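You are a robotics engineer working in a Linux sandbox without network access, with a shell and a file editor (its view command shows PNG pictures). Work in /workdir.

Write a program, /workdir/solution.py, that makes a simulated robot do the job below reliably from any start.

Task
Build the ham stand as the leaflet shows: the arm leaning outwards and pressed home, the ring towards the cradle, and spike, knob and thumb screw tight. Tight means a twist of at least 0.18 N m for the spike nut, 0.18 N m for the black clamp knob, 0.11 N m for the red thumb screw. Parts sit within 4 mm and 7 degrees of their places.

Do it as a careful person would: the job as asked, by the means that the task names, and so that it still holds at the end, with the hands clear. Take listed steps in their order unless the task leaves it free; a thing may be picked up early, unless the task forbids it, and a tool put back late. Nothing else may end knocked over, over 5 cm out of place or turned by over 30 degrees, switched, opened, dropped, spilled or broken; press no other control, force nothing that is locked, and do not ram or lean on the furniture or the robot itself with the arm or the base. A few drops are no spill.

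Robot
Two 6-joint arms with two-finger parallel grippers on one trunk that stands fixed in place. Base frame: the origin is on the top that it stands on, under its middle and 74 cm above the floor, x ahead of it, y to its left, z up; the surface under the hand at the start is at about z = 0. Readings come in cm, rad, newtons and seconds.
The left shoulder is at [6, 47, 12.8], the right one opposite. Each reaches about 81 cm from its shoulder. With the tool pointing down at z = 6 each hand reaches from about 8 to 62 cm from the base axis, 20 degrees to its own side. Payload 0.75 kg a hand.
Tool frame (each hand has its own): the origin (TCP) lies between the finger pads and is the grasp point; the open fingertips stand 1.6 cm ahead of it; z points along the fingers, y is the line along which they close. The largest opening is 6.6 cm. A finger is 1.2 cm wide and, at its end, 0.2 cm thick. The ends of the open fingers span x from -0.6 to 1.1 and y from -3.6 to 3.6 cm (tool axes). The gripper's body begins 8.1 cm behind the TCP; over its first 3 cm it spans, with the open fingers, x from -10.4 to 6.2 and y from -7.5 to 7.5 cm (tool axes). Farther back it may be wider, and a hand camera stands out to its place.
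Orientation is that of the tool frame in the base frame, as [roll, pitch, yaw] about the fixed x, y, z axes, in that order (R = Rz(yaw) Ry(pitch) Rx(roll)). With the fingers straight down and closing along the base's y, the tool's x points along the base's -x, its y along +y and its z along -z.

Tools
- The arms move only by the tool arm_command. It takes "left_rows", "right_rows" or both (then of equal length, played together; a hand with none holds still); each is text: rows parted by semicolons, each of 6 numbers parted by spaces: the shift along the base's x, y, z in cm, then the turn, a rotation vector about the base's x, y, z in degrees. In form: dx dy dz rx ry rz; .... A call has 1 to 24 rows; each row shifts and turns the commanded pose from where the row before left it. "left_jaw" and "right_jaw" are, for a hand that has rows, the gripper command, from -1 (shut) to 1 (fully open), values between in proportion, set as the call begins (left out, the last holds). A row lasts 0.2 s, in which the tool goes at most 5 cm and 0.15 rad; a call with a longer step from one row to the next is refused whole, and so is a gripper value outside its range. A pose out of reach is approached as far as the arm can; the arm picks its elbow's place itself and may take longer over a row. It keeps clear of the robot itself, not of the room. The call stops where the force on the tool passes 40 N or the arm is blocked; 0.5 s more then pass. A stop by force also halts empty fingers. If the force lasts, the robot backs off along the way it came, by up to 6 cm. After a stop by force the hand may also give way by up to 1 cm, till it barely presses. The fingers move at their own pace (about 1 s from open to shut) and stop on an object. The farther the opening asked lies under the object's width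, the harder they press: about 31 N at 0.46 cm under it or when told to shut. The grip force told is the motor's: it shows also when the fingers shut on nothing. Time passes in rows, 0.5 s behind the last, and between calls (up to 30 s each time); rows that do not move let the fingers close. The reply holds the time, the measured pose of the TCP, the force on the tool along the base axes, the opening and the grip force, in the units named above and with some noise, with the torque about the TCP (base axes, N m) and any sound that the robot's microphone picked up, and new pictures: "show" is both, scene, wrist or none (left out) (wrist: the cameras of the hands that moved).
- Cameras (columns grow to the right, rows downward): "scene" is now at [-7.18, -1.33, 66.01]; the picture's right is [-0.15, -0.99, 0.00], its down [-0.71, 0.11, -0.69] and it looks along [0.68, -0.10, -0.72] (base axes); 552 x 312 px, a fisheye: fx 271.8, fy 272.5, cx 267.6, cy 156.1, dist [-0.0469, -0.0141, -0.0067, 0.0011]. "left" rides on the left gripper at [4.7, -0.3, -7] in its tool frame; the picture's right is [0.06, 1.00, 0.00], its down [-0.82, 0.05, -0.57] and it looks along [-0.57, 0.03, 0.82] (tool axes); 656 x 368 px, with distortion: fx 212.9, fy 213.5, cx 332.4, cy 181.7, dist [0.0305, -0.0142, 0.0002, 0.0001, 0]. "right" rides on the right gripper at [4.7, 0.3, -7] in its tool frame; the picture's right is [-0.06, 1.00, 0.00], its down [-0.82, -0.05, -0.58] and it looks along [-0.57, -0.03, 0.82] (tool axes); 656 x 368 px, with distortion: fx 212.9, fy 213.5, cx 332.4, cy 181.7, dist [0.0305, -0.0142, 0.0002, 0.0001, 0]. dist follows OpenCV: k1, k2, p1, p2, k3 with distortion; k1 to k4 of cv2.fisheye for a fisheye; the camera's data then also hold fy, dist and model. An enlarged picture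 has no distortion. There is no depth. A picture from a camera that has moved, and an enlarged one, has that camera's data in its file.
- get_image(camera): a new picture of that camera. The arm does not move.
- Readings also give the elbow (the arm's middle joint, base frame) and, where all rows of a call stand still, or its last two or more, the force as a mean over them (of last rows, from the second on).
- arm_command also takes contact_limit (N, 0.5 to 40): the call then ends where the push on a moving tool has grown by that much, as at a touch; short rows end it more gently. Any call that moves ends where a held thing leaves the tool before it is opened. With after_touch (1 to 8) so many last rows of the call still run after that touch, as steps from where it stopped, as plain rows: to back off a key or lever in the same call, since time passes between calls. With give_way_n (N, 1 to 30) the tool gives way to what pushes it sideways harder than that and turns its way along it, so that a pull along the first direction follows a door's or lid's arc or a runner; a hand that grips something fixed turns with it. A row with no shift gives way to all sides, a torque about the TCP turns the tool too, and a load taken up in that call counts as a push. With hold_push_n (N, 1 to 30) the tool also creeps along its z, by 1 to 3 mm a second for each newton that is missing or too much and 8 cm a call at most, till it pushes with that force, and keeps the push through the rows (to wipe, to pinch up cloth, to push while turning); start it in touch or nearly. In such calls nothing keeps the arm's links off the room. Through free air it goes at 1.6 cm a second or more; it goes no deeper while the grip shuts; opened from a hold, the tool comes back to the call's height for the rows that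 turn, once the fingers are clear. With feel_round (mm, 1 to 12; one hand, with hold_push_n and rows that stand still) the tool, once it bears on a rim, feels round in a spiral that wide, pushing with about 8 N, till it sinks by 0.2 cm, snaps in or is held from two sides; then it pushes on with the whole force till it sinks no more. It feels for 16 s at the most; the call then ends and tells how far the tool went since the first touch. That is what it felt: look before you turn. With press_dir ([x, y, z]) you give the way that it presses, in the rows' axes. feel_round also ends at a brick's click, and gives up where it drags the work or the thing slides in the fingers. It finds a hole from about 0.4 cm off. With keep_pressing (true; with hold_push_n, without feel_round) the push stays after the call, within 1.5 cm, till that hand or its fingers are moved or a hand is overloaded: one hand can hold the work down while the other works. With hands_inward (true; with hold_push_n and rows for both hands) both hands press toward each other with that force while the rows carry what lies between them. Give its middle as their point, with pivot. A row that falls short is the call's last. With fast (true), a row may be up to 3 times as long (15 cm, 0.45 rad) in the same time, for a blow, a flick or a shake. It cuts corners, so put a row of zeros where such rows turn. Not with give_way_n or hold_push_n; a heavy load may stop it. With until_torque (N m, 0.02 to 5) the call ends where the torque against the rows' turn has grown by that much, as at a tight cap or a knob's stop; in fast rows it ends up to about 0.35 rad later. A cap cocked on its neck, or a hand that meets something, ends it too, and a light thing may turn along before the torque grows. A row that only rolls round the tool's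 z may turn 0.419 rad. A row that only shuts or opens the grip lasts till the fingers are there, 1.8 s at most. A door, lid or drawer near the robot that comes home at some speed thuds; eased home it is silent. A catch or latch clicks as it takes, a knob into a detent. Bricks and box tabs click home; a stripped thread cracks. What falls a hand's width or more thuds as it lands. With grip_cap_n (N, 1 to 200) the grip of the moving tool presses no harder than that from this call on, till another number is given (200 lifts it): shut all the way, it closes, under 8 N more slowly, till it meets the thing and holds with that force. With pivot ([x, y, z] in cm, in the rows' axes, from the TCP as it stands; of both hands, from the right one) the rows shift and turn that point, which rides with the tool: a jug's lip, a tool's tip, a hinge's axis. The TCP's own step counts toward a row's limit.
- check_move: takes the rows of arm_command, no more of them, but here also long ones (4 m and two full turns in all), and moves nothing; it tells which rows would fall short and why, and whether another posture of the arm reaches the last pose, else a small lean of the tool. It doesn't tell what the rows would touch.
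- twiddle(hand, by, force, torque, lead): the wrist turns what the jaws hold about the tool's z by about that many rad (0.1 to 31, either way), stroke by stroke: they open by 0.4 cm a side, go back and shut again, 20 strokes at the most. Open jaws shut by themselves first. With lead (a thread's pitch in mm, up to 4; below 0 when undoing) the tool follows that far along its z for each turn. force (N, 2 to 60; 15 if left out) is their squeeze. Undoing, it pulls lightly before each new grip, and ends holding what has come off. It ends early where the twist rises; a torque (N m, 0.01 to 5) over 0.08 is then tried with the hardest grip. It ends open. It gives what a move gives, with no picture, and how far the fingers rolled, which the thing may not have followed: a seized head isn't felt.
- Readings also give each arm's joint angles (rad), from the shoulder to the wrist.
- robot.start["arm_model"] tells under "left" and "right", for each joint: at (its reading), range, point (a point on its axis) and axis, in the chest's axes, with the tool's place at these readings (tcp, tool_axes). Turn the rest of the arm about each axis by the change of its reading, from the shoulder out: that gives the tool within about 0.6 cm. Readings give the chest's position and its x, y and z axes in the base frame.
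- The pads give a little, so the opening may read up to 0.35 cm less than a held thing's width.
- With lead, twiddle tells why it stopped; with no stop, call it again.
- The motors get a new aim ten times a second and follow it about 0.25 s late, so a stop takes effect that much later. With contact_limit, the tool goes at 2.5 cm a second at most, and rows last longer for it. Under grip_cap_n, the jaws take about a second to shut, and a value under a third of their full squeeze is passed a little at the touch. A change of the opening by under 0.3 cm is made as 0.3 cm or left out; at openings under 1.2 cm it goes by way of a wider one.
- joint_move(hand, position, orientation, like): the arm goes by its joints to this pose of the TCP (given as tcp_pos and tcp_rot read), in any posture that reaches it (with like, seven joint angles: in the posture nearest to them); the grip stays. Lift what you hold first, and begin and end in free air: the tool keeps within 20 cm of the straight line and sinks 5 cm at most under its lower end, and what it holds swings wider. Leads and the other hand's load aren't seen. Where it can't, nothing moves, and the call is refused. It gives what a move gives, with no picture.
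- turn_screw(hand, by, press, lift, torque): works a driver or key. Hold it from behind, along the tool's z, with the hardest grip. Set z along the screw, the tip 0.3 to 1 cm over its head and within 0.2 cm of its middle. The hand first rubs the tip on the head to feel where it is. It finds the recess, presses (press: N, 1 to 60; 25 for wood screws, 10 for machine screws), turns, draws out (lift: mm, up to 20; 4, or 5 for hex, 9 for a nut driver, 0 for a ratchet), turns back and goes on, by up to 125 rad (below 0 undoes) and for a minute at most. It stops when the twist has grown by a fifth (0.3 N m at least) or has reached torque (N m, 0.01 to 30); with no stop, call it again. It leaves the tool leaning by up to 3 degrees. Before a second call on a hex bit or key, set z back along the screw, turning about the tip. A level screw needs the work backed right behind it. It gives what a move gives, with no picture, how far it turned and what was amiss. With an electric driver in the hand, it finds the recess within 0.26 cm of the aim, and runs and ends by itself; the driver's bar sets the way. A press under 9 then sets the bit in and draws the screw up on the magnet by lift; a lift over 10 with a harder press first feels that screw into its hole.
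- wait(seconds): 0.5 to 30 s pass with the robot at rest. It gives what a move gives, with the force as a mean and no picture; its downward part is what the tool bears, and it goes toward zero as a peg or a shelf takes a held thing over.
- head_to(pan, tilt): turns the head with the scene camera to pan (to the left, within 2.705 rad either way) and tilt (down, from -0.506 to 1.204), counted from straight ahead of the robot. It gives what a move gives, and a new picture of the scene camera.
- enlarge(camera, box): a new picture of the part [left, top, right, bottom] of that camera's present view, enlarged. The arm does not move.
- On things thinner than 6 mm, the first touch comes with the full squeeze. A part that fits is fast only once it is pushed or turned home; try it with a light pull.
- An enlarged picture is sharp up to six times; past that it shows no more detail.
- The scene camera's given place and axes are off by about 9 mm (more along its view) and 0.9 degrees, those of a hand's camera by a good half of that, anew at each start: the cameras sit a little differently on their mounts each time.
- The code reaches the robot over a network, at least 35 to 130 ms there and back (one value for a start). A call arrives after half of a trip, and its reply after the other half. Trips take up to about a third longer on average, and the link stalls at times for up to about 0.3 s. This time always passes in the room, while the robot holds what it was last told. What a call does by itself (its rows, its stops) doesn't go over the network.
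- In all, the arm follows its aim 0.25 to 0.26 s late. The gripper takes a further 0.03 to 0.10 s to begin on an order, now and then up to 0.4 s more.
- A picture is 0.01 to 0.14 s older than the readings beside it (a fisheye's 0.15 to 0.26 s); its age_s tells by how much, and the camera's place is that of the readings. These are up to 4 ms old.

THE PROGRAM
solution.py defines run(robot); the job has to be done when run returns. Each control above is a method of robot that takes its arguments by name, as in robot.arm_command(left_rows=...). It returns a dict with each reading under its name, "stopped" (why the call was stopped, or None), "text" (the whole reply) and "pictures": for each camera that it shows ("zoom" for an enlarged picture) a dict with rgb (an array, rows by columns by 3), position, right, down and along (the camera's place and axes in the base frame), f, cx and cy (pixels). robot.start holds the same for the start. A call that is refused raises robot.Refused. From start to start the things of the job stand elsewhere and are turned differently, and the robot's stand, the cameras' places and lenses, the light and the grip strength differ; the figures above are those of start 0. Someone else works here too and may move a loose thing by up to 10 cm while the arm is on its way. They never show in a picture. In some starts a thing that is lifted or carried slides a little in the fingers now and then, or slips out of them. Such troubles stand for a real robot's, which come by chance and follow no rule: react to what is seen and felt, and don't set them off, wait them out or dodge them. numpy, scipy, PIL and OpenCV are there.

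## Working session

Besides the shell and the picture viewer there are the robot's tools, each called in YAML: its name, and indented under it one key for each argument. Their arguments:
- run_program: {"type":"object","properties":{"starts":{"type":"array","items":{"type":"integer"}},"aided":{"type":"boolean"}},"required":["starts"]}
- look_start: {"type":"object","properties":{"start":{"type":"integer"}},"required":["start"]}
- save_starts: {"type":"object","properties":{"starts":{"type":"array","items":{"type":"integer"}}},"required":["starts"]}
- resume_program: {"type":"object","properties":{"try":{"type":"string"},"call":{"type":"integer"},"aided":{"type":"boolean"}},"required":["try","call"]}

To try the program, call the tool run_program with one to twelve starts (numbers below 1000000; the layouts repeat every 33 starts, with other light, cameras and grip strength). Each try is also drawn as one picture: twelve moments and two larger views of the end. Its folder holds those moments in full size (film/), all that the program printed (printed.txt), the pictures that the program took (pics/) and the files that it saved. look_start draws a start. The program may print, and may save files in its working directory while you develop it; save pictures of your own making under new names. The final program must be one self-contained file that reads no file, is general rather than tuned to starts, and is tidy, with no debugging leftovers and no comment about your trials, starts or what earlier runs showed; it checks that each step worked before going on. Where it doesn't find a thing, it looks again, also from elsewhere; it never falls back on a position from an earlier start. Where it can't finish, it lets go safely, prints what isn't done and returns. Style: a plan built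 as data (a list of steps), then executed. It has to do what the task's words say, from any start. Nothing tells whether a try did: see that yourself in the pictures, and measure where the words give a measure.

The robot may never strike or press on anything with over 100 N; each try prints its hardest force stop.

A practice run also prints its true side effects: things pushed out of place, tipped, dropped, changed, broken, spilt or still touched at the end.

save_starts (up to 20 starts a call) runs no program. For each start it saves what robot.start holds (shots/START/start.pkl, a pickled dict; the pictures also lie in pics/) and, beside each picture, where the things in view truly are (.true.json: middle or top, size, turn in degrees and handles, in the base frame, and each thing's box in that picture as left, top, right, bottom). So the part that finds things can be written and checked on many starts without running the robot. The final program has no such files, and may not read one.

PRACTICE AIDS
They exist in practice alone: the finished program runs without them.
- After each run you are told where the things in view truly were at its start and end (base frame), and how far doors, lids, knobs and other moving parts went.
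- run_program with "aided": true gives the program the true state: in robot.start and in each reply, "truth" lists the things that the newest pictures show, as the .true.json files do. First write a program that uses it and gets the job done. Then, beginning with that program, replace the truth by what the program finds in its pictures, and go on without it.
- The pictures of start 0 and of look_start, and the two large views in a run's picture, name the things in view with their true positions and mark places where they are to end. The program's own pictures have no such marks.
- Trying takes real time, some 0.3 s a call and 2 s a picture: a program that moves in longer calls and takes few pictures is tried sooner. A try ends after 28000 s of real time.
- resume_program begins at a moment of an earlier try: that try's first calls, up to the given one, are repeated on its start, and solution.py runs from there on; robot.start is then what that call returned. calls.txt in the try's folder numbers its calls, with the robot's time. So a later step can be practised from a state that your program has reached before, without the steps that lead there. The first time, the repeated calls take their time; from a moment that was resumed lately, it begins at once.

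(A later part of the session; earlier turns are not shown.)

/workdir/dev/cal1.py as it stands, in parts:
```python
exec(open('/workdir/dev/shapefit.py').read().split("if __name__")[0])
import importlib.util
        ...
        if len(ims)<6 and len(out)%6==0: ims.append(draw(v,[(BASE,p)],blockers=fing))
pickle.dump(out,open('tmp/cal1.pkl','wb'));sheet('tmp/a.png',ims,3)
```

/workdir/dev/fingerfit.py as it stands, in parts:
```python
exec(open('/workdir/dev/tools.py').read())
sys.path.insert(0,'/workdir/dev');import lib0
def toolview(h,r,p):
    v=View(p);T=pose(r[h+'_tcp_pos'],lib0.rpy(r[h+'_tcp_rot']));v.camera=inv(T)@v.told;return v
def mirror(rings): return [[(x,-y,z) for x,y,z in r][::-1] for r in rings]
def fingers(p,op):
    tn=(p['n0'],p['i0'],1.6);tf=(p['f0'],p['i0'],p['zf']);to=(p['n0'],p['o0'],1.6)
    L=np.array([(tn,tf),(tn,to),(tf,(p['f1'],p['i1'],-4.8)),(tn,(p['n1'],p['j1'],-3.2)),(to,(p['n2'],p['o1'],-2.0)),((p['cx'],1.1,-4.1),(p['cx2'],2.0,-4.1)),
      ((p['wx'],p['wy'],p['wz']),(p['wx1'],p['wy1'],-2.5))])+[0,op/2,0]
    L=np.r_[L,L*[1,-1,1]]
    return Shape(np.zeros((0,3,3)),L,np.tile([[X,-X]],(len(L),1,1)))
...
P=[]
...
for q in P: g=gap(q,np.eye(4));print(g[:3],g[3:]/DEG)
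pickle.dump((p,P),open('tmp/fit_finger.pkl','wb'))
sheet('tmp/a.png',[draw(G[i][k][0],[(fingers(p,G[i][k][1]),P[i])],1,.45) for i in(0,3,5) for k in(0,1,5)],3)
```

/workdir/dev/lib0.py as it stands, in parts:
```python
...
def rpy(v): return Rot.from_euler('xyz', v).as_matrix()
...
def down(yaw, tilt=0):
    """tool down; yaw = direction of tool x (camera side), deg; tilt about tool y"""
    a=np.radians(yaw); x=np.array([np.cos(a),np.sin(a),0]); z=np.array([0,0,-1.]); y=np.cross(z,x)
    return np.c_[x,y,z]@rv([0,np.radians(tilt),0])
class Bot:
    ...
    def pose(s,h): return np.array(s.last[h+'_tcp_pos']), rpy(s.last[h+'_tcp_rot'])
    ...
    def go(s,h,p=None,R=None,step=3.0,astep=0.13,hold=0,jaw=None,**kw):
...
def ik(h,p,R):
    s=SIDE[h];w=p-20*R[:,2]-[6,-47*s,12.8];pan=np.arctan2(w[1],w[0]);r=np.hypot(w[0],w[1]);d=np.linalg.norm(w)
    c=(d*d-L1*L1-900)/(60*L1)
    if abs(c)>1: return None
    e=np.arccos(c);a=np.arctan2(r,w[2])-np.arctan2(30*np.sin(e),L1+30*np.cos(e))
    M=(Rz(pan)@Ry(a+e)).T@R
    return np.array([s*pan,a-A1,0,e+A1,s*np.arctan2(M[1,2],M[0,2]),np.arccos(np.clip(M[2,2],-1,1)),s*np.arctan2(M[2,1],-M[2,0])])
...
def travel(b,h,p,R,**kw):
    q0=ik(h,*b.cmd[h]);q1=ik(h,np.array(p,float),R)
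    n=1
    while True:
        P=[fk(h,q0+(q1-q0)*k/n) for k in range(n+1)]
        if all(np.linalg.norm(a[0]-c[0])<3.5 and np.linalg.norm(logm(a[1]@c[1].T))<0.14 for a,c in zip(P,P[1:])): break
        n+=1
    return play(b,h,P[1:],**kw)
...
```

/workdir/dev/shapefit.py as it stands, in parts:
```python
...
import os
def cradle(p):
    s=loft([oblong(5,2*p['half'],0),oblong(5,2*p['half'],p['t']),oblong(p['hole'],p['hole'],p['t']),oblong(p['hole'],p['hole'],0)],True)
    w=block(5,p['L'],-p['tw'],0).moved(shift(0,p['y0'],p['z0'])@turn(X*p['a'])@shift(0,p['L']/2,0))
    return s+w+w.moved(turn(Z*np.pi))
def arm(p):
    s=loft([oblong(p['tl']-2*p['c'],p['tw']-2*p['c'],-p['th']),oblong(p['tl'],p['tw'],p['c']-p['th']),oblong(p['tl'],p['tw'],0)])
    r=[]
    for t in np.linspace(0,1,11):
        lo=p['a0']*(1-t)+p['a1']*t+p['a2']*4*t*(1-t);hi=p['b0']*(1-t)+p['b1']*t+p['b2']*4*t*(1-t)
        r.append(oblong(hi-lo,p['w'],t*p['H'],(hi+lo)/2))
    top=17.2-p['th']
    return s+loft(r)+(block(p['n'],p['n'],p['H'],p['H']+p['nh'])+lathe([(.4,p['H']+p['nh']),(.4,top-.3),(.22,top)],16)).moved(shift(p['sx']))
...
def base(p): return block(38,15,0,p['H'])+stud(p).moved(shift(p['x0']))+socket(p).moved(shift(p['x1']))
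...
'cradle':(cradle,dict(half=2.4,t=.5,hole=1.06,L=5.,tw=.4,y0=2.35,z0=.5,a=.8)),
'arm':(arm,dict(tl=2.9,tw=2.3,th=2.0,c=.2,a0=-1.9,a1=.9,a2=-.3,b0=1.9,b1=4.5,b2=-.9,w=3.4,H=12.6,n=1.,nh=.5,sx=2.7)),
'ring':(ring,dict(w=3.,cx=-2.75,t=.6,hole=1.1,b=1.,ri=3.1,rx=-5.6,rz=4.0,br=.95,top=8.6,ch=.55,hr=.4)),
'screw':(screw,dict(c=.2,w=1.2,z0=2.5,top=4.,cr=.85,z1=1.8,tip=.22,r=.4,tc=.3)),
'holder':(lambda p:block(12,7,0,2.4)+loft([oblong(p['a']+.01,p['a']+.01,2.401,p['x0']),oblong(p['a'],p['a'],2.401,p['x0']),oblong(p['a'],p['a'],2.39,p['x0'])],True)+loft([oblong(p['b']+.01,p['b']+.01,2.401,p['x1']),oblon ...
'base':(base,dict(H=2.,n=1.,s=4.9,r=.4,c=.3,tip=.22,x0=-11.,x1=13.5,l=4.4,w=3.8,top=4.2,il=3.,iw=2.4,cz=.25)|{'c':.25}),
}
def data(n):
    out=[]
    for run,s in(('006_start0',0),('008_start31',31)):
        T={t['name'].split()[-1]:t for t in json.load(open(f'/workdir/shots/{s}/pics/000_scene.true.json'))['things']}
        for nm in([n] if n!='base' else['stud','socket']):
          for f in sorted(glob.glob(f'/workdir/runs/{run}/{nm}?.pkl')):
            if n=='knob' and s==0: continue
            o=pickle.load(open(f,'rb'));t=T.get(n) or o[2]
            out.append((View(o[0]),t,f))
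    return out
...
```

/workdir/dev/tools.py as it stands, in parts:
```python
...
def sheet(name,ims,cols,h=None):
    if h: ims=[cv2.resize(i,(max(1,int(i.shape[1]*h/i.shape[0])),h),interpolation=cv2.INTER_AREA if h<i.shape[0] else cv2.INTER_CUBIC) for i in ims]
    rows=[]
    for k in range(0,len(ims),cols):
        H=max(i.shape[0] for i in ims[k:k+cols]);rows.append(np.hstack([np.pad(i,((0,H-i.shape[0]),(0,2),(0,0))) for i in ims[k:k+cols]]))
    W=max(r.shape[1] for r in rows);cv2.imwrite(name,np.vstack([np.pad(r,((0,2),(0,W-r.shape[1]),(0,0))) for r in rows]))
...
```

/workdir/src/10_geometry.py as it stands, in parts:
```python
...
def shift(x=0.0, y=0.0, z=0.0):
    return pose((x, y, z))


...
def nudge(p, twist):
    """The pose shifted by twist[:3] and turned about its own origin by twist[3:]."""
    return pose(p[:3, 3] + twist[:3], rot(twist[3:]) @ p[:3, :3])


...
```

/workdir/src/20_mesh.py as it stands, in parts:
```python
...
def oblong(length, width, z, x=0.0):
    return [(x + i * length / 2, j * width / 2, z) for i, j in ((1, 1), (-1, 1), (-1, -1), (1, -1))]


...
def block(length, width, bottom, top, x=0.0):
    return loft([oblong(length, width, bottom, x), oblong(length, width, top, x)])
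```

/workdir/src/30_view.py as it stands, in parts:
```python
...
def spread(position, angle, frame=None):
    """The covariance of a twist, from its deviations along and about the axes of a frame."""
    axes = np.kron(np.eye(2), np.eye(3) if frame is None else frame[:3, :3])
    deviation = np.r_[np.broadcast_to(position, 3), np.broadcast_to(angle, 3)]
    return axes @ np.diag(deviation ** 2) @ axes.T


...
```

run_program:
  starts: [4,31]
  aided: true

```text
start 4: the program ran to its end; ended at 117 s after 94 calls; force stops 0; side effects: none; picture: runs/012_start4/film.png
truly, at the start (base frame, cm): slate stand base middle [36.0, -5.0, 3.3], turned -90.0 degrees; steel drip dish middle [41.0, 25.1, 1.0], turned -68.0 degrees; black spacer middle [60.3, 38.1, 1.0], turned 122.0 degrees; steel ham cradle middle [25.5, 29.4, 2.1], turned -175.0 degrees; hoof ring middle [26.3, -36.5, 4.3], turned -10.0 degrees; thick brass washer middle [58.0, -31.8, 0.5], turned 26.0 degrees; spike nut middle [54.8, 24.0, 1.3], turned 173.0 degrees; wooden stand arm middle [39.6, -53.8, 1.7], turned -111.0 degrees; black clamp knob middle [11.9, -16.9, 1.4], turned -111.0 degrees; red thumb screw middle [38.8, -43.0, 0.9], turned -158.0 degrees; small parts holder middle [44.8, -33.2, 1.2], turned -178.0 degrees; leaflet middle [59.0, -6.7, 13.3], turned -91.0 degrees
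truly, at the end (base frame, cm): slate stand base middle [36.0, -5.0, 3.3], turned -90.0 degrees; steel drip dish middle [41.0, 25.1, 1.0], turned -68.0 degrees; black spacer middle [60.3, 38.1, 1.0], turned 122.0 degrees; steel ham cradle middle [25.5, 29.4, 2.1], turned -175.0 degrees; hoof ring middle [26.3, -36.5, 4.3], turned -10.0 degrees; thick brass washer middle [58.0, -31.8, 0.5], turned 26.0 degrees; spike nut middle [54.8, 24.0, 1.3], turned 173.0 degrees; wooden stand arm middle [39.6, -53.8, 1.7], turned -111.0 degrees; black clamp knob middle [11.9, -16.9, 1.4], turned -111.0 degrees; small parts holder middle [44.8, -33.2, 1.2], turned -178.0 degrees; leaflet middle [59.0, -6.7, 13.3], turned -91.0 degrees
clock: 108.2
left_tcp_pos: [25.19, 34.74, 24.66]
left_tcp_rot: [-3.133, 0.002, 3.134]
left_force: [5.9, -3.6, 2.3]
left_mean force: [5.89, -4.05, 2.97]
left_ft_torque: [-0.26, -0.21, -0.01]
left_opening: 6.59
left_gripper_force: 0.1
left_joint angles: [0.564, -0.436, 0.0, 1.936, 0.007, 1.635, 0.555]
left_elbow: [-0.2, 50.9, 42.5]
right_tcp_pos: [32.72, -14.92, 21.66]
right_tcp_rot: [3.108, -0.464, -1.918]
right_force: [-4.5, -6.3, -4.5]
right_mean force: [-4.65, -5.42, -4.08]
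right_ft_torque: [-0.19, 0.3, -0.04]
right_opening: 6.59
right_gripper_force: 0.1
right_joint angles: [0.925, 0.55, 0.0, 0.881, -0.12, 2.164, -0.337]
right_elbow: [18.49, -30.51, 35.31]
chest position: [0.0, 0.0, 12.81]
chest axes: [[1.0, 0.0, 0.0], [0.0, 1.0, 0.0], [0.0, 0.0, 1.0]]
head pan, tilt: [0.051, 1.201]
clock: 112.1
left_tcp_pos: [25.19, 34.74, 24.66]
left_tcp_rot: [-3.133, 0.002, 3.134]
left_force: [5.8, -4.0, 2.6]
left_ft_torque: [-0.28, -0.22, -0.04]
left_opening: 6.59
left_gripper_force: 0.0
left_joint angles: [0.564, -0.436, 0.0, 1.936, 0.007, 1.635, 0.555]
left_elbow: [-0.2, 50.9, 42.5]
right_tcp_pos: [22.03, -30.16, 14.02]
right_tcp_rot: [-3.14, -0.009, -2.795]
right_force: [0.0, 0.7, 3.9]
right_ft_torque: [-0.22, 0.16, -0.01]
right_opening: 6.59
right_gripper_force: 0.0
right_joint angles: [0.808, -0.367, 0.0, 2.241, 0.002, 1.278, 0.461]
right_elbow: [2.4, -50.81, 42.9]
chest position: [0.0, 0.0, 12.81]
chest axes: [[1.0, 0.0, 0.0], [0.0, 1.0, 0.0], [0.0, 0.0, 1.0]]
head pan, tilt: [0.051, 1.201]
 t112.1 p [ 22.03 -30.16  14.02] err [ 0.03 -0.16  0.02] rot [-0.3  0.5 -0.1] F [0.  0.7 3.9] op 6.59 0.0
[0, 0, 2] t112.9 p [ 21.8  -30.23  15.21] err [-0.2  -0.23 -0.79] rot [-1.1  1.1  0.1] F [ 2.   0.3 -6.5] op 6.59 0.0
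[0, 0, -2] t113.7 p [ 21.93 -30.1   13.99] err [-0.07 -0.1  -0.01] rot [-0.3  0.5  0.1] F [0.4 0.3 3.8] op 6.59 0.1
[2, 0, 0] t114.5 p [ 23.52 -30.37  13.58] err [-0.48 -0.37 -0.42] rot [-0.8  1.  -0. ] F [-5.5 -4.3 -1.5] op 6.59 0.0
[-2, 0, 0] t115.3 p [ 22.18 -30.13  13.76] err [ 0.18 -0.13 -0.24] rot [-0.4  0.6  0.1] F [5.1 5.4 0.3] op 6.59 0.1
[-2, 0, 0] t116.2 p [ 20.15 -30.05  13.81] err [ 0.15 -0.05 -0.19] rot [-0.5  0.5 -0. ] F [5.3 5.8 0.2] op 6.59 0.0
[2, 0, 0] t117.0 p [ 21.47 -30.44  13.57] err [-0.53 -0.44 -0.43] rot [-0.8  0.8 -0.1] F [-4.1 -5.3 -0.6] op 6.59 0.0

start 31: the program ran to its end; ended at 118 s after 94 calls; force stops 0; side effects: none; picture: runs/012_start31/film.png
truly, at the start (base frame, cm): slate stand base middle [36.0, 5.0, 3.3], turned -90.0 degrees; steel drip dish middle [48.0, 36.6, 1.0], turned 103.0 degrees; black spacer middle [21.6, 19.4, 1.0], turned 82.0 degrees; steel ham cradle middle [19.5, 34.0, 2.1], turned -71.0 degrees; hoof ring middle [22.1, -9.6, 4.3], turned 109.0 degrees; thick brass washer middle [48.1, -5.9, 0.5], turned 52.0 degrees; spike nut middle [49.0, 14.9, 1.3], turned 158.0 degrees; wooden stand arm middle [42.1, -33.4, 1.7], turned 52.0 degrees; black clamp knob middle [30.2, -30.6, 1.4], turned -99.0 degrees; red thumb screw middle [46.5, -18.8, 0.9], turned -32.0 degrees; small parts holder middle [44.5, -25.0, 1.2], turned 180.0 degrees; leaflet middle [63.0, 6.0, 13.3], turned -91.0 degrees
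truly, at the end (base frame, cm): slate stand base middle [36.0, 5.0, 3.3], turned -90.0 degrees; steel drip dish middle [48.0, 36.6, 1.0], turned 103.0 degrees; black spacer middle [21.6, 19.4, 1.0], turned 82.0 degrees; steel ham cradle middle [19.5, 34.0, 2.1], turned -71.0 degrees; hoof ring middle [22.1, -9.6, 4.3], turned 109.0 degrees; thick brass washer middle [48.1, -5.9, 0.5], turned 52.0 degrees; spike nut middle [49.0, 14.9, 1.3], turned 158.0 degrees; wooden stand arm middle [42.1, -33.4, 1.7], turned 52.0 degrees; black clamp knob middle [30.2, -30.6, 1.4], turned -99.0 degrees; red thumb screw middle [46.5, -18.8, 0.9], turned -32.0 degrees; small parts holder middle [44.5, -25.0, 1.2], turned 180.0 degrees
clock: 109.1
left_tcp_pos: [25.2, 34.99, 24.34]
left_tcp_rot: [-3.133, 0.002, 3.142]
left_force: [7.4, -3.6, 2.4]
left_mean force: [6.89, -3.44, 2.98]
left_ft_torque: [-0.26, -0.24, -0.01]
left_opening: 6.6
left_gripper_force: 0.1
left_joint angles: [0.555, -0.442, 0.0, 1.95, 0.007, 1.627, 0.553]
left_elbow: [-0.31, 50.91, 42.51]
right_tcp_pos: [32.63, -14.88, 21.8]
right_tcp_rot: [3.117, -0.461, -1.921]
right_force: [-6.3, -7.2, -5.2]
right_mean force: [-5.98, -7.29, -4.49]
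right_ft_torque: [-0.17, 0.19, -0.05]
right_opening: 6.6
right_gripper_force: 0.1
right_joint angles: [0.929, 0.545, 0.0, 0.881, -0.126, 2.162, -0.333]
right_elbow: [18.4, -30.49, 35.41]
chest position: [-0.01, 0.0, 12.81]
chest axes: [[1.0, 0.0, 0.0], [0.0, 1.0, 0.0], [0.0, 0.0, 1.0]]
head pan, tilt: [0.077, 0.782]
clock: 113.0
left_tcp_pos: [25.2, 34.99, 24.34]
left_tcp_rot: [-3.133, 0.002, 3.14]
left_force: [6.2, -3.8, 2.9]
left_ft_torque: [-0.26, -0.21, 0.0]
left_opening: 6.6
left_gripper_force: 0.0
left_joint angles: [0.555, -0.442, 0.0, 1.95, 0.007, 1.627, 0.553]
left_elbow: [-0.31, 50.91, 42.51]
right_tcp_pos: [22.02, -30.06, 14.0]
right_tcp_rot: [-3.14, -0.005, -2.801]
right_force: [0.7, 0.6, 3.4]
right_ft_torque: [-0.11, 0.14, -0.01]
right_opening: 6.6
right_gripper_force: 0.0
right_joint angles: [0.813, -0.367, 0.0, 2.241, 0.0, 1.274, 0.473]
right_elbow: [2.42, -50.8, 42.91]
chest position: [-0.01, 0.0, 12.81]
chest axes: [[1.0, 0.0, 0.0], [0.0, 1.0, 0.0], [0.0, 0.0, 1.0]]
head pan, tilt: [0.077, 0.782]
 t113.0 p [ 22.02 -30.06  14.  ] err [ 0.02 -0.06  0.  ] rot [-0.2  0.2 -0.5] F [0.7 0.6 3.4] op 6.6 0.0
[0, 0, 2] t113.8 p [ 21.84 -30.27  15.2 ] err [-0.16 -0.27 -0.8 ] rot [-1.2  1.1 -0.4] F [ 0.1  0.3 -5.7] op 6.6 0.0
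[0, 0, -2] t114.6 p [ 22.   -30.06  13.99] err [ 0.   -0.06 -0.01] rot [-0.2  0.2 -0.3] F [1.  0.6 3.6] op 6.6 0.1
[2, 0, 0] t115.5 p [ 23.57 -30.37  13.5 ] err [-0.43 -0.37 -0.5 ] rot [-0.8  0.9  0. ] F [-5.7 -4.8 -2.7] op 6.6 0.0
[-2, 0, 0] t116.3 p [ 22.13 -30.    13.56] err [ 0.13  0.   -0.44] rot [-0.5  0.5  0.1] F [5.8 5.4 0.3] op 6.6 0.0
[-2, 0, 0] t117.1 p [ 20.19 -29.97  13.69] err [ 0.19  0.03 -0.31] rot [-0.5  0.3  0.1] F [5.2 6.1 0.8] op 6.6 0.1
[2, 0, 0] t117.9 p [ 21.64 -30.36  13.49] err [-0.36 -0.36 -0.51] rot [-0.8  0.7 -0.1] F [-4.4 -4.8 -1.8] op 6.6 0.0
```

```bash
cd /workdir && cat > /tmp/f.py <<'E'
import sys;sys.path.insert(0,'dev');from lib0 import *
np.set_printoptions(precision=1,suppress=True,linewidth=200)
J=[0,1,3,4,5,6]
for s in(4,31):
  D=pickle.load(open(f'runs/012_start{s}/fric.pkl','rb'))
  for b in range(3):
    d=D[26*b:26*b+26];h=d[0][0];q0=d[0][1];print(s,h,q0[J].round(2).tolist())
    Q=np.array([ik(h,np.array(r[h+'_tcp_pos']),rpy(r[h+'_tcp_rot']))-q0 for _,_,r in d])[:,J]*1000
    Qr=np.array([np.array(r[h+'_joint angles'])-q0 for _,_,r in d])[:,J]*1000
    C=np.array([c-q0 for _,c,_ in d])[:,J]*1000
    if s==4 and b<2:
      for j in range(6): print(j,'c',' '.join('%4.0f'%v for v in C[:,j]));print(j,'q',' '.join('%4.1f'%v for v in Q[:,j]))
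    E=Q-C;print(' min',E.min(0),'max',E.max(0),'rd-ik',(Qr-Q).mean(0),(Qr-Q).std(0))
E
python /tmp/f.py
```

```text
4 right [0.82, -0.37, 2.24, -0.0, 1.27, 0.47]
0 c    0    2    4    6    8   10   12   14   14   12   10    8    6    4    2    0   -2   -4   -6   -6   10   -6   10    2    2    2
0 q -7.8 -6.9 -5.1 -5.6 -1.7  4.7  6.5 11.1 11.7  6.4  8.0  3.6  0.1  0.5 -4.3 -8.1 -8.7 -10.8 -13.4 -14.6 -4.2 -14.1 -1.1  0.2  0.3  0.0
1 c    0    2    4    6    8   10   12   14   14   12   10    8    6    4    2    0   -2   -4   -6   -6   10   -6   10    2    2    2
1 q -10.3 -10.3 -9.9 -11.7 -10.2 -10.3 -7.3 -3.6 -3.2 -4.5 -4.1 -5.6 -4.2 -4.4 -6.8 -7.5 -8.7 -11.4 -14.3 -15.1 -11.2 -10.8 -8.9 -8.6 -8.5 -8.3
2 c    0    2    4    6    8   10   12   14   14   12   10    8    6    4    2    0   -2   -4   -6   -6   10   -6   10    2    2    2
2 q -4.5 -3.5 -1.6  0.7  4.8  8.7 10.6 10.9 12.0 12.4 12.5 13.3 12.4  9.4  8.2  6.5  3.9  4.0  1.9  0.5  4.8  0.8  6.3  7.6  7.8  7.6
3 c    0    6   12   18   24   30   36   42   42   36   30   24   18   12    6    0   -6  -12  -18  -18   30  -18   30    6    6    6
3 q  5.7  9.4 20.3 25.1 28.9 34.8 43.7 45.6 45.0 45.9 39.4 34.3 31.3 20.6 18.5 16.0  6.6 -2.4 -5.4 -6.6 31.5 -5.4 30.8 15.9 15.3 15.3
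4 c    0    6   12   18   24   30   36   42   42   36   30   24   18   12    6    0   -6  -12  -18  -18   30  -18   30    6    6    6
4 q 15.5 17.0 19.4 25.5 27.8 31.0 38.3 45.8 46.9 47.5 44.9 38.0 35.8 28.7 16.5 12.3  9.5  6.3 -2.8 -3.4 35.4 -5.3 29.6 22.4 16.8 16.8
5 c    0   10   20   30   40   50   60   70   70   60   50   40   30   20   10    0  -10  -20  -30  -30   50  -30   50   10   10   10
5 q -5.9  0.9  8.8 15.1 26.9 43.7 50.1 63.1 64.0 49.5 43.6 34.6 22.8 19.1  3.9 -7.2 -15.2 -23.7 -38.4 -42.2 30.8 -40.1 38.0 12.2  8.4  8.1
 min [-14.2 -21.2  -5.6   0.8  -0.4 -19.2] max [-1.7 -4.8  8.  16.  18.3  2.2] rd-ik [-0.4  0.3  1.   0.2 -0.5 -1.1] [1.  0.7 0.7 0.8 0.8 1.3]
4 left [0.86, 0.37, 1.35, -0.0, 1.42, -0.01]
0 c    0    2    4    6    8   10   12   14   14   12   10    8    6    4    2    0   -2   -4   -6   -6   10   -6   10    2    2    2
0 q -3.2 -3.0 -3.1 -3.0 -1.2  0.0  4.9  6.6  6.9  6.9  7.2  3.6  3.7 -1.1 -0.8 -4.6 -5.2 -7.9 -9.7 -9.8  1.0 -7.9  3.5  3.7  1.8  1.9
1 c    0    2    4    6    8   10   12   14   14   12   10    8    6    4    2    0   -2   -4   -6   -6   10   -6   10    2    2    2
1 q -3.2 -4.5 -4.2 -1.0 -0.4  2.4  3.2  8.1  8.1 10.4 10.3 10.7 10.1 11.1 10.8 10.9 10.1 11.7 10.7 11.5 12.0 10.2 10.8 10.2 11.0 11.3
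2 c    0    2    4    6    8   10   12   14   14   12   10    8    6    4    2    0   -2   -4   -6   -6   10   -6   10    2    2    2
2 q -11.2 -0.3  0.8  4.1  6.8  5.5  9.1  8.8  8.7  8.9  9.1  7.9  8.3  7.4  6.7  6.0  5.7  0.0 -0.4 -4.8  9.4  4.1  4.4  1.2 -3.8 -4.2
3 c    0    6   12   18   24   30   36   42   42   36   30   24   18   12    6    0   -6  -12  -18  -18   30  -18   30    6    6    6
3 q 15.7 17.7 27.9 32.2 35.6 42.3 46.4 51.6 51.7 51.2 46.4 43.3 33.9 32.3 20.8 17.4 12.3  6.1  3.2  0.5 40.4  3.2 39.4 28.0 28.9 28.9
4 c    0    6   12   18   24   30   36   42   42   36   30   24   18   12    6    0   -6  -12  -18  -18   30  -18   30    6    6    6
4 q 14.6 10.0 12.5 22.5 22.9 32.8 39.7 50.6 50.6 51.5 39.8 29.2 27.9 25.3 19.5 11.3  5.4  2.5 -1.1 -4.7 28.5 -3.1 34.7 23.4 24.7 24.8
5 c    0   10   20   30   40   50   60   70   70   60   50   40   30   20   10    0  -10  -20  -30  -30   50  -30   50   10   10   10
5 q -5.3 -0.5  5.1 18.9 29.2 39.0 51.7 60.3 60.6 51.7 47.0 34.3 27.5 15.9  8.5 -5.0 -11.9 -29.8 -40.1 -41.8 36.0 -32.3 36.9 12.2 10.1 10.3
 min [-10.   -8.8 -11.2   9.4  -1.5 -14.9] max [ 1.7 17.5 10.1 22.9 18.8  2.2] rd-ik [ 0.1  0.1  0.5  0.  -0.1 -0.6] [0.5 0.9 0.9 0.8 0.8 1. ]
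4 right [0.93, 0.53, 0.9, -0.14, 2.13, -0.34]
 min [-11.8   7.4 -31.5   9.3   8.3 -10.9] max [ -3.5  29.8 -13.2  21.2  36.2   5.7] rd-ik [-0.1 -0.1  1.8 -0.1 -0.5 -0.8] [0.7 1.  1.4 0.8 1.1 0.7]
31 right [0.82, -0.37, 2.24, -0.0, 1.27, 0.47]
 min [ -9.9 -21.5 -10.5   1.8   5.7 -16.1] max [-0.3 -4.   7.6 13.4 20.  -0.3] rd-ik [ 0.   0.6  0.7  0.3 -0.4 -1.6] [0.8 0.9 0.8 0.8 0.8 1.1]
31 left [0.86, 0.37, 1.35, -0.0, 1.42, -0.01]
 min [ -9.2 -11.2  -3.6   6.1  -1.7 -14.7] max [-2.3 10.3 15.2 21.4 14.   2.8] rd-ik [ 0.1  0.3  0.7  0.3  0.2 -0.7] [0.7 0.9 1.  0.8 1.1 0.7]
31 right [0.93, 0.53, 0.9, -0.14, 2.13, -0.34]
 min [-10.7   1.8 -30.5  10.2   9.1  -6.3] max [-1.7 25.7 -7.  24.2 27.   6.9] rd-ik [ 0.2 -0.4  1.4  0.1 -0.5 -0.6] [0.6 0.8 1.1 0.9 1.1 1. ]
```

```bash
cd /workdir && cat > dev/e8.py <<'E'
def run(robot):
    b=Bot(robot); np.set_printoptions(precision=1,suppress=True,linewidth=250);J=[0,1,3,4,5,6]
    h='left';p=np.array([33,12,12.]);R=down(130)
    def rec(tag,f,n):
        Q=[];t=b.last['clock']
        for k in range(n): f(k);Q.append(np.r_[(ik(h,*b.pose(h))-ik(h,*b.cmd[h]))[J]*1000,(b.pose(h)[0]-b.cmd[h][0])*10])
        print(tag,'%.2f s'%((b.last['clock']-t)/n))
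        for j in(0,1,2,4,6,7,8): print(j,' '.join('%5.1f'%v for v in np.array(Q)[:,j]))
    travel(b,h,p,R)
    rec('zero1',lambda k:b.go(h),14)
    rec('zero12',lambda k:b.go(h,hold=11),8)
    rec('down.1',lambda k:b.go(h,b.cmd[h][0]-[0,0,.1]),20)
    def f(k): b.go(h,p+[0,0,2]);b.go(h,p,step=.5)
    rec('up/down slow',f,10)
    def f(k): b.go(h,p+[0,0,2]);b.go(h,p)
    rec('up/down fast',f,10)
E
cat dev/lib0.py dev/e8.py > solution.py
```

```text
(no output)
```

run_program:
  starts: [4]
  aided: true

```text
start 4: the program ran to its end; ended at 92 s after 83 calls; force stops 0; side effects: none; picture: runs/013_start4/film.png
truly, at the start (base frame, cm): slate stand base middle [36.0, -5.0, 3.3], turned -90.0 degrees; steel drip dish middle [41.0, 25.1, 1.0], turned -68.0 degrees; black spacer middle [60.3, 38.1, 1.0], turned 122.0 degrees; steel ham cradle middle [25.5, 29.4, 2.1], turned -175.0 degrees; hoof ring middle [26.3, -36.5, 4.3], turned -10.0 degrees; thick brass washer middle [58.0, -31.8, 0.5], turned 26.0 degrees; spike nut middle [54.8, 24.0, 1.3], turned 173.0 degrees; wooden stand arm middle [39.6, -53.8, 1.7], turned -111.0 degrees; black clamp knob middle [11.9, -16.9, 1.4], turned -111.0 degrees; red thumb screw middle [38.8, -43.0, 0.9], turned -158.0 degrees; small parts holder middle [44.8, -33.2, 1.2], turned -178.0 degrees; leaflet middle [59.0, -6.7, 13.3], turned -91.0 degrees
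truly, at the end (base frame, cm): slate stand base middle [36.0, -5.0, 3.3], turned -90.0 degrees; steel drip dish middle [41.0, 25.1, 1.0], turned -68.0 degrees; black spacer middle [60.3, 38.1, 1.0], turned 122.0 degrees; steel ham cradle middle [25.5, 29.4, 2.1], turned -175.0 degrees; hoof ring middle [26.3, -36.5, 4.3], turned -10.0 degrees; thick brass washer middle [58.0, -31.8, 0.5], turned 26.0 degrees; spike nut middle [54.8, 24.0, 1.3], turned 173.0 degrees; wooden stand arm middle [39.6, -53.8, 1.7], turned -111.0 degrees; black clamp knob middle [11.9, -16.9, 1.4], turned -111.0 degrees; red thumb screw middle [38.8, -43.0, 0.9], turned -158.0 degrees; small parts holder middle [44.8, -33.2, 1.2], turned -178.0 degrees; leaflet middle [59.0, -6.7, 13.3], turned -91.0 degrees
5.9  -5.9  -5.9
4   9.6   9.6   9.6   9.6   9.6   9.6   9.6   9.6   9.6   9.6   9.6   9.6   9.6   9.6
6  -1.2  -1.2  -1.2  -1.2  -1.2  -1.2  -1.2  -1.2  -1.2  -1.2  -1.2  -1.2  -1.2  -1.2
7  -0.6  -0.6  -0.6  -0.6  -0.6  -0.6  -0.6  -0.6  -0.6  -0.6  -0.6  -0.6  -0.6  -0.6
8   4.9   4.9   4.9   4.9   4.9   4.9   4.9   4.9   4.9   4.9   4.9   4.9   4.9   4.9
zero12 3.00 s
0  -3.1  -3.1  -3.1  -3.1  -3.1  -3.1  -3.1  -3.1
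1  -7.2  -7.2  -7.1  -7.1  -7.1  -7.1  -7.1  -7.1
2  -5.9  -5.9  -5.7  -5.7  -5.7  -5.7  -5.7  -5.7
4   9.6   9.6   9.3   9.3   9.3   9.3   9.3   9.3
6  -1.2  -1.2  -1.2  -1.2  -1.2  -1.2  -1.2  -1.2
7  -0.6  -0.6  -0.6  -0.6  -0.6  -0.6  -0.6  -0.6
8   4.9   4.9   4.8   4.8   4.8   4.8   4.8   4.8
down.1 0.82 s
0  -3.5  -3.4  -3.2  -3.4  -3.4  -3.5  -3.6  -3.9  -5.3  -5.1  -4.9  -5.4  -5.4  -5.4  -4.6  -5.5  -5.5  -5.4  -5.3  -5.2
1  -8.1  -8.0  -8.3  -9.3  -9.9 -11.8  -9.7  -8.9  -8.4  -9.0  -9.6  -7.6  -8.2  -9.4  -9.4  -8.3  -8.1  -7.9  -9.1  -8.8
2  -4.1  -6.4  -4.9  -1.6  -2.4   0.7  -2.8  -3.6  -5.0  -3.6  -6.0  -7.8  -7.4  -8.4  -7.8  -9.0  -8.4  -9.1  -5.0  -6.6
4   9.8  11.9  12.7  10.5   9.9   8.6  12.0  10.1  11.0  10.1  13.2  12.9  13.2  13.4  12.7  12.9  12.0  14.5  11.7  13.0
6  -1.4  -1.3  -1.7  -1.9  -1.7  -2.0  -1.8  -1.3  -0.7  -0.9  -0.9  -0.4  -0.5  -0.3  -0.6  -0.1  -0.1  -0.3  -0.7  -0.6
7  -0.1  -0.3   0.1   0.5   0.2   0.7   0.5   0.1   0.3   0.4   0.3  -0.0   0.1  -0.1  -0.3  -0.3  -0.3  -0.1   0.3   0.1
8   4.8   5.4   5.1   4.6   5.1   5.0   5.1   5.0   5.2   5.0   6.0   5.6   5.8   6.6   6.4   6.3   6.0   6.1   5.5   5.8
up/down slow 2.24 s
0  -6.3  -6.5  -6.6  -6.6  -6.7  -6.0  -5.9  -6.9  -7.8  -8.8
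1   2.1   3.7   2.7  -0.3   0.6   0.4  -0.6  -3.5  -3.5  -2.3
2  -6.8  -7.5  -5.7  -0.4  -9.5  -5.3  -3.5  -3.3  -8.1 -10.5
4  14.3  14.4  13.6  10.3  13.4  11.5  12.6  13.2  14.1  14.4
6  -0.6  -0.6  -0.6  -1.1   0.1  -0.6  -1.1  -1.0   0.2   0.9
7   0.8   0.6   1.0   1.6   0.2   0.6   1.1   1.4   0.9   0.7
8   1.1   0.6   0.5   0.3   2.5   1.4   1.3   2.5   3.9   4.1
up/down fast 1.64 s
0  -8.1  -8.6  -8.5  -8.3  -8.2  -8.3  -8.8  -8.7  -8.8  -8.8
1  -3.6  -2.9  -3.4  -2.9  -3.5  -2.7  -3.4  -2.4  -2.5  -3.0
2   0.4   0.0  -3.3  -4.4  -2.2 -12.7  -3.0 -12.1  -7.1  -5.0
4   9.8  11.4  10.4   8.9   7.3  13.0  10.0  16.0  16.2  16.6
6  -0.6  -0.6   0.1   0.4   0.2   1.3   0.2   0.8   0.1  -0.3
7   2.1   2.4   1.5   1.0   1.2  -0.1   1.6   0.5   1.7   2.2
8   1.5   1.3   2.5   2.6   2.2   4.9   2.4   4.6   3.2   2.8
```

```bash
cd /workdir
cat > src/40_belief.py <<'E'


# ---------------------------------------------------------------- belief

class Belief:
    """Roughly known poses with their joint covariance: a Kalman filter.

    A chain is a list of fixed poses and names of uncertain ones, multiplied from left to right.
    The error of an uncertain pose is a twist in its own frame."""

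    def __init__(self):
        self.poses, self.slots, self.covariance = {}, {}, np.zeros((0, 0))

    def put(self, name, value, covariance, slopes=None):
        """Sets a pose. Its error has this covariance, plus slopes times all errors so far."""
        size = len(self.covariance)
        if name not in self.slots:
            self.slots[name] = slice(size, size + 6)
            self.covariance = np.pad(self.covariance, (0, 6))
        slopes = np.zeros((6, len(self.covariance))) if slopes is None else slopes
        shared, slot = slopes @ self.covariance, self.slots[name]
        self.covariance[slot], self.covariance[:, slot] = shared, shared.T
        self.covariance[slot, slot] = covariance + shared @ slopes.T
        self.poses[name] = value

    def loosen(self, name, covariance):
        slot = self.slots[name]
        self.covariance[slot, slot] += covariance

    def fade(self, name, kept, covariance):
        """Lets a pose drift back towards zero, round which it scatters with this covariance."""
        value = nudge(np.eye(4), kept * gap(self.poses[name], np.eye(4)))
        self.put(name, value, (1 - kept ** 2) * covariance, kept * np.eye(len(self.covariance))[self.slots[name]])

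    def locate(self, chain):
        frame = np.eye(4)
        for link in chain:
            frame = frame @ (self.poses[link] if isinstance(link, str) else link)
        return frame

    def slopes(self, chain, point):
        """How all errors shift and turn a point that rides on the end of the chain."""
        result, frame = np.zeros((6, len(self.covariance))), np.eye(4)
        for link in chain:
            frame = frame @ self.locate([link])
            if isinstance(link, str):
                axes = frame[:3, :3]
                result[:, self.slots[link]] += np.block([[axes, np.cross(axes.T, point - frame[:3, 3]).T],
                                                         [0 * axes, axes]])
        return result

    def relative(self, chain, other):
        """The pose of a chain's end, with the slopes and covariance of its error against another chain."""
        place = self.locate(chain)
        slopes = self.slopes(chain, place[:3, 3]) - self.slopes(other, place[:3, 3])
        return place, slopes, slopes @ self.covariance @ slopes.T

    def absorb(self, slopes, before, change, after):
        """Takes in a measurement that moved a relative pose by change and shrank its covariance."""
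        gain = self.covariance @ slopes.T @ np.linalg.inv(before)
        self.covariance -= gain @ (before - after) @ gain.T
        self.covariance = (self.covariance + self.covariance.T) / 2
        step = gain @ change
        for name, slot in self.slots.items():
            self.poses[name] = self.poses[name] @ nudge(np.eye(4), step[slot])
E
cat > src/45_kinematics.py <<'E'


# ---------------------------------------------------------------- kinematics
# Joints: pan, shoulder, elbow, forearm roll, wrist bend, tool roll. At zero the arm points straight up.

SIDES = {'left': 1, 'right': -1}
JOINT_AXES = (Z, Y, Y, Z, Y, Z)
UPPER_ARM, FOREARM, WRIST = 30.585, 30.0, 20.0
LINKS = (0.0, 0.0, UPPER_ARM, FOREARM, 0.0, WRIST)
LOWEST = np.array([-2.2, -1.45, 0.22, -1.9, 0.3, -2.95])
HIGHEST = np.array([2.2, 1.36, 2.8, 1.9, 2.13, 2.95])
LENS = shift(4.7, 0, -7)


def shoulder(side):
    return np.array([6.0, 47.0 * SIDES[side], 12.8])


def spins(axis, angles):
    """Poses turned about one axis by each of the angles."""
    angles = np.asarray(angles, float)[..., None, None]
    skew = np.pad(np.cross(np.eye(3), axis), (0, 1))
    return np.eye(4) + np.sin(angles) * skew + (1 - np.cos(angles)) * (skew @ skew)


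def frames(side, joints):
    """The frame behind each joint; the last is the tool's. Joints may be stacked."""
    result = [pose(shoulder(side))]
    for index, (link, axis) in enumerate(zip(LINKS, JOINT_AXES)):
        result.append(result[-1] @ shift(z=link) @ spins(axis, joints[..., index]))
    return result[1:]


def joints_for(side, tools):
    """The joints that give a tool pose, elbow up. Poses may be stacked."""
    wrist = tools[..., :3, 3] - WRIST * tools[..., :3, 2] - shoulder(side)
    pan = np.arctan2(wrist[..., 1], wrist[..., 0])
    cosine = (np.sum(wrist ** 2, axis=-1) - UPPER_ARM ** 2 - FOREARM ** 2) / (2 * UPPER_ARM * FOREARM)
    elbow = np.arccos(np.clip(cosine, -1, 1))
    lift = (np.arctan2(np.hypot(wrist[..., 0], wrist[..., 1]), wrist[..., 2])
            - np.arctan2(FOREARM * np.sin(elbow), UPPER_ARM + FOREARM * np.cos(elbow)))
    rest = spins(Y, -lift - elbow) @ spins(Z, -pan) @ tools
    return np.stack([pan, lift, elbow, np.arctan2(rest[..., 1, 2], rest[..., 0, 2]),
                     np.arccos(np.clip(rest[..., 2, 2], -1, 1)),
                     np.arctan2(rest[..., 2, 1], -rest[..., 2, 0])], axis=-1)


def leeway(joints):
    """How far the joints are from the nearest end of their range; below zero they are beyond it."""
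    return np.minimum(joints - LOWEST, HIGHEST - joints).min(axis=-1)


def arm_chain(side, joints):
    """The chain from the table to the true tool, with the errors of foot, joints and wrist."""
    chain = [pose(shoulder(side)), side + ' foot']
    for index, (link, axis) in enumerate(zip(LINKS, JOINT_AXES)):
        chain += [side + ' play'] * (index == 5) + [pose(link * Z, rot(axis * joints[index])), f'{side} {index}']
    return chain
E
cat > dev/anchor.py <<'E'
exec(open('/workdir/dev/tools.py').read())
import importlib.util
src=open('dev/fingerfit.py').read();exec(src[src.index('def fingers'):src.index('p=dict(')])
p=pickle.load(open('tmp/fit_finger.pkl','rb'))[0];FS=fingers(p,6.6)
src=open('dev/shapefit.py').read();exec(src[src.index('def cradle'):src.index('def data')])
BS=base(pickle.load(open('tmp/fit_base.pkl','rb'))[0])
from scipy.optimize import least_squares
O=pickle.load(open('tmp/cal1.pkl','rb'))
print(open('dev/cal1.py').read())
E
python dev/anchor.py
```

```text
exec(open('/workdir/dev/shapefit.py').read().split("if __name__")[0])
import importlib.util
sys.path.insert(0,'/workdir/dev');import lib0
BASE=base(dict(H=1.9,n=1.0,s=4.9,r=.39,c=.22,tip=.22,x0=-11.,x1=13.5,l=4.28,w=3.68,top=4.15,il=3.08,iw=2.48,cz=.4))
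out=[];ims=[]
for f in sorted(glob.glob('runs/010_*/survey.pkl')):
    D=pickle.load(open(f,'rb'));t=D['truth']['base'];B=pose(np.r_[t['centre'][:2],0],rot(Z*t['yaw']*DEG))
    for h,r,cmd in D['wrist']:
        v=View(r['pictures'][h]);e=v.eye;T=pose(r[h+'_tcp_pos'],lib0.rpy(r[h+'_tcp_rot']))
        if r['stopped'] or np.linalg.norm(T[:3,3]-cmd[0])>1.5: print('odd',f,h,T[:3,3],cmd[0],T[:3,:3].round(2).tolist());continue
        fing=(loft([oblong(3.5,2.5,-7),oblong(1.3,.3,1.6)]).moved(T@shift(0,3.9)),loft([oblong(3.5,2.5,-7),oblong(1.3,.3,1.6)]).moved(T@shift(0,-3.9)))
        G=[shift(*e)@turn(v.camera[:3,2]*a*DEG)@shift(*-e)@B for a in(-6,-3,0,3,6)]
        p,c,s=max([fit(BASE,g,spread(1,4*DEG),[v],blockers=fing,reach=8) for g in seek(BASE,G,v,3,fing,2)],key=lambda b:b[2])
        cam=B@inv(p)@v.camera;true=cam@inv(v.camera)@T
        g=gap(true,T);q=np.array(r[h+'_joint angles'])
        out.append((f,h,T,v.camera,cam,q,s,c,cmd))
        if 'start0' in f: print(h,q[[0,1,3,4,5,6]].round(2),'s%.2f'%s,'cam',(cam[:3,3]-e).round(2),'tcp',g[:3].round(2),'rot',(g[3:]/DEG).round(1),'tool',(g[3:]@T[:3,:3]/DEG).round(1))
        if len(ims)<6 and len(out)%6==0: ims.append(draw(v,[(BASE,p)],blockers=fing))
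pickle.dump(out,open('tmp/cal1.pkl','wb'));sheet('tmp/a.png',ims,3)
```

```bash
cd /workdir && cat > dev/anchor.py <<'E'
exec(open('/workdir/dev/tools.py').read())
sys.path.insert(0,'/workdir/dev');import lib0,os
src=open('dev/fingerfit.py').read();exec(src[src.index('def toolview'):src.index('p=dict(')])
p=pickle.load(open('tmp/fit_finger.pkl','rb'))[0];FS=fingers(p,6.6)
from scipy.optimize import least_squares
O=pickle.load(open('tmp/cal1.pkl','rb'));A=[]
if not os.path.exists('tmp/anchor.pkl'):
  for f in sorted({o[0] for o in O}):
    W=pickle.load(open(f,'rb'))['wrist']
    for h in SIDES:
        D=[o for o in O if o[0]==f and o[1]==h and o[6]>.68]
        if len(D)<8: continue
        V=[toolview(h,r,r['pictures'][h]) for hh,r,c in W if hh==h];rng=np.random.default_rng(0)
        b=max((fit(FS,np.eye(4),spread(.7,.6*DEG),V[:3],start=shift(*rng.normal(0,.5,3)),reach=14) for k in range(15)),key=lambda b:b[2])
        b=fit(FS,np.eye(4),spread(.7,1*DEG),V,start=b[0],reach=3);print(f,h,b[2],gap(b[0],np.eye(4)));A.append((f,h,D,inv(b[0])))
  pickle.dump(A,open('tmp/anchor.pkl','wb'))
A=pickle.load(open('tmp/anchor.pkl','rb'))
def grav(F):
    m=[(F[1]@shift(z=20),.8),(F[2]@shift(z=15),.5),(F[3]@shift(z=-4),.4),(F[5]@shift(-1.5,0,-12),.75)];out=[]
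    for j in range(6):
        out.append(sum(np.cross(P[:3,3]-F[j][:3,3],-Z*w*.098)@(F[j][:3,:3]@JOINT_AXES[j]) for (P,w),k in zip(m,(1,2,3,5)) if k>=j))
    return np.array(out)
pre=[]
for f,h,D,M in A:
    L=[]
    for _,_,T,told,cam,q,s,c,cmd in D:
        q=joints_for(h,T);L.append((q,grav(frames(h,q)),np.sign(joints_for(h,pose(*cmd))-q),inv(T)@told,cam@inv(told)@T))
    pre.append(L)
def res(y,mode,raw=False):
    R=[];G=nudge(np.eye(4),np.r_[y[0],0,y[1],0,y[2]*DEG,0]);out=[y[3:]/5]
    for i,((f,h,D,M),L) in enumerate(zip(A,pre)):
        x=y[15+11*i:26+11*i];S=pose(shoulder(h));Bm=S@pose(x[6:9],rot(np.r_[x[9:11],0]*DEG))@inv(S)
        for q,g,d,_,true in L:
            dq=x[:6].copy()
            if 'f' in mode: dq+=y[3:9]*g
            if 'g' in mode: dq+=y[9:15]*np.tanh(g/.03)
            if 'd' in mode: dq+=y[9:15]*d
            e=gap(true,Bm@frames(h,q+dq*DEG)[-1]@G@M);R.append(np.r_[e[:3],e[3:]/DEG])
    R=np.array(R)
    return R if raw else np.r_[(R/[.1,.1,.1,.25,.25,.15]).ravel(),y[3:]/3]
for mode in sys.argv[1:]:
    r=least_squares(res,np.zeros(15+11*len(A)),args=(mode,),loss='soft_l1',max_nfev=8);R=res(r.x,mode,True)
    print(mode,'cost %.0f'%r.cost,'mad',np.median(abs(R),0).round(2),'gauge',r.x[:3].round(2),'flex',r.x[3:9].round(2),'lash',r.x[9:15].round(2))
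print(r.x[15:].reshape(-1,11).round(1))
E
time python dev/anchor.py n f fd fg
```

```text
runs/010_start0/survey.pkl left 0.7907817928071876 [-0.54 -0.78 -0.34  0.02  0.    0.01]
runs/010_start0/survey.pkl right 0.8221510741578844 [-0.17 -0.05 -0.24  0.   -0.   -0.01]
runs/010_start14/survey.pkl left 0.8290479502206789 [ 0.08 -0.51 -0.22  0.01  0.01  0.01]
runs/010_start14/survey.pkl right 0.7781694004893065 [-0.1   0.61 -0.37  0.01  0.    0.  ]
runs/010_start2/survey.pkl left 0.8301444732779176 [ 0.08 -0.41 -0.16  0.    0.    0.01]
runs/010_start8/survey.pkl left 0.8159258561520614 [-0.   -0.02 -0.45  0.    0.    0.  ]
runs/010_start8/survey.pkl right 0.8147652761830297 [-0.27 -0.36  0.29 -0.    0.    0.  ]
n cost 892 mad [0.09 0.12 0.09 0.28 0.2  0.1 ] gauge [-0.18 -0.05  0.02] flex [-0.  0.  0.  0.  0. -0.] lash [ 0. -0.  0. -0.  0.  0.]
f cost 899 mad [0.1  0.14 0.1  0.27 0.23 0.1 ] gauge [-0.19  0.01  0.04] flex [-0.   -0.02 -0.01  0.43 -0.21 -0.06] lash [ 0.  0.  0. -0. -0. -0.]
fd cost 889 mad [0.09 0.13 0.09 0.28 0.26 0.1 ] gauge [-0.16 -0.02  0.04] flex [ 0.   -0.02 -0.06  0.47 -0.36 -0.3 ] lash [ 0.05 -0.02  0.02  0.01 -0.06  0.03]
fg cost 898 mad [0.1  0.14 0.1  0.26 0.23 0.1 ] gauge [-0.19  0.    0.04] flex [-0.   -0.03  0.01  0.26 -0.01 -0.01] lash [-0.    0.2  -0.11  0.03 -0.06 -0.03]
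[[ 0.2 -0.1 -0.3 -2.2 -1.3  0.5 -0.2  0.4 -0.1  0.   0.5]
 [ 0.6 -0.   0.2  1.3  1.3 -3.4  1.2 -0.6  0.5 -0.5 -0. ]
 [-0.5  0.1 -0.2  0.5 -1.7  0.1 -0.2  0.2 -0.6 -0.5  0.2]
 [-1.1  0.   0.4  1.   1.9  0.9  0.2 -0.  -0.   0.3  0.2]
 [-0.9  0.   0.1  3.1  0.3  0.2  0.  -0.4  0.   0.7 -0.6]
 [-0.4  0.5 -0.2 -0.4  0.6  1.5  0.5  0.4  0.1  0.   0.3]
 [-0.8 -0.3 -0.2  0.6 -1.   2.4 -0.9  0.2 -0.3  0.   0.4]]
real	2m0.996s
user	2m3.580s
sys	0m0.272s
```

```bash
cd /workdir
python - <<'E'
s=open('dev/shapefit.py').read()
s=s.replace("r.append(oblong(hi-lo,p['w'],t*p['H'],(hi+lo)/2))","r.append([((hi+lo)/2+i*((hi-lo)/2-p['bv']*(1-np.cos(a))),j*(p['w']/2-p['bv']*(1-np.sin(a))),t*p['H']) for i,j,o in((1,1,1),(-1,1,-1),(-1,-1,1),(1,-1,-1)) for a in np.radians([0,30,60,90])[::o]])")
s=s.replace("dict(tl=2.9,tw=2.3,th=2.0,c=.2,a0=-1.9,a1=.9,a2=-.3,b0=1.9,b1=4.5,b2=-.9,w=3.4,H=12.6,n=1.,nh=.5,sx=2.7)","dict(tl=3.04,tw=2.4,th=2.3,c=.2,a0=-2.15,a1=.7,a2=-.13,b0=2.15,b1=4.4,b2=-.9,w=3.3,H=12.3,n=1.2,nh=.59,sx=2.5,bv=.4)")
s=s.replace("oblong(p['a']+.01,p['a']+.01,2.401,p['x0']),oblong(p['a'],p['a'],2.401,p['x0']),oblong(p['a'],p['a'],2.39,p['x0'])","oblong(p['a']+.01,p['aw']+.01,2.401,p['x0']),oblong(p['a'],p['aw'],2.401,p['x0']),oblong(p['a'],p['aw'],2.39,p['x0'])").replace("dict(a=2.9,b=.95","dict(a=3.1,aw=2.5,b=.95")
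open('dev/shapefit.py','w').write(s)
E
cat > /tmp/f.py <<'E'
exec(open('/workdir/dev/shapefit.py').read().split("if __name__")[0])
a=run('arm');h=run('holder')
raw=[(255*(v.rgb[...,::-1]/255.)**.7).astype('uint8') for v,t,f in data('arm')]
sheet('tmp/a.png',a[:4]+h[:2]+raw[2:3]+raw[4:7],5,380)
E
python /tmp/f.py
```

```text
arm {'tl': 3.039, 'tw': 2.411, 'th': 2.289, 'c': 0.206, 'a0': -2.125, 'a1': 0.687, 'a2': -0.137, 'b0': 2.112, 'b1': 4.34, 'b2': -0.926, 'w': 3.105, 'H': 12.322, 'n': 1.213, 'nh': 0.594, 'sx': 2.489, 'bv': 0.067} [0.82 0.82 0.78 0.8  0.86 0.79 0.81 0.91]
holder {'a': 3.112, 'aw': 2.512, 'b': 0.917, 'x0': -2.503, 'x1': 4.199} [0.95 0.88 0.9  0.89]
```

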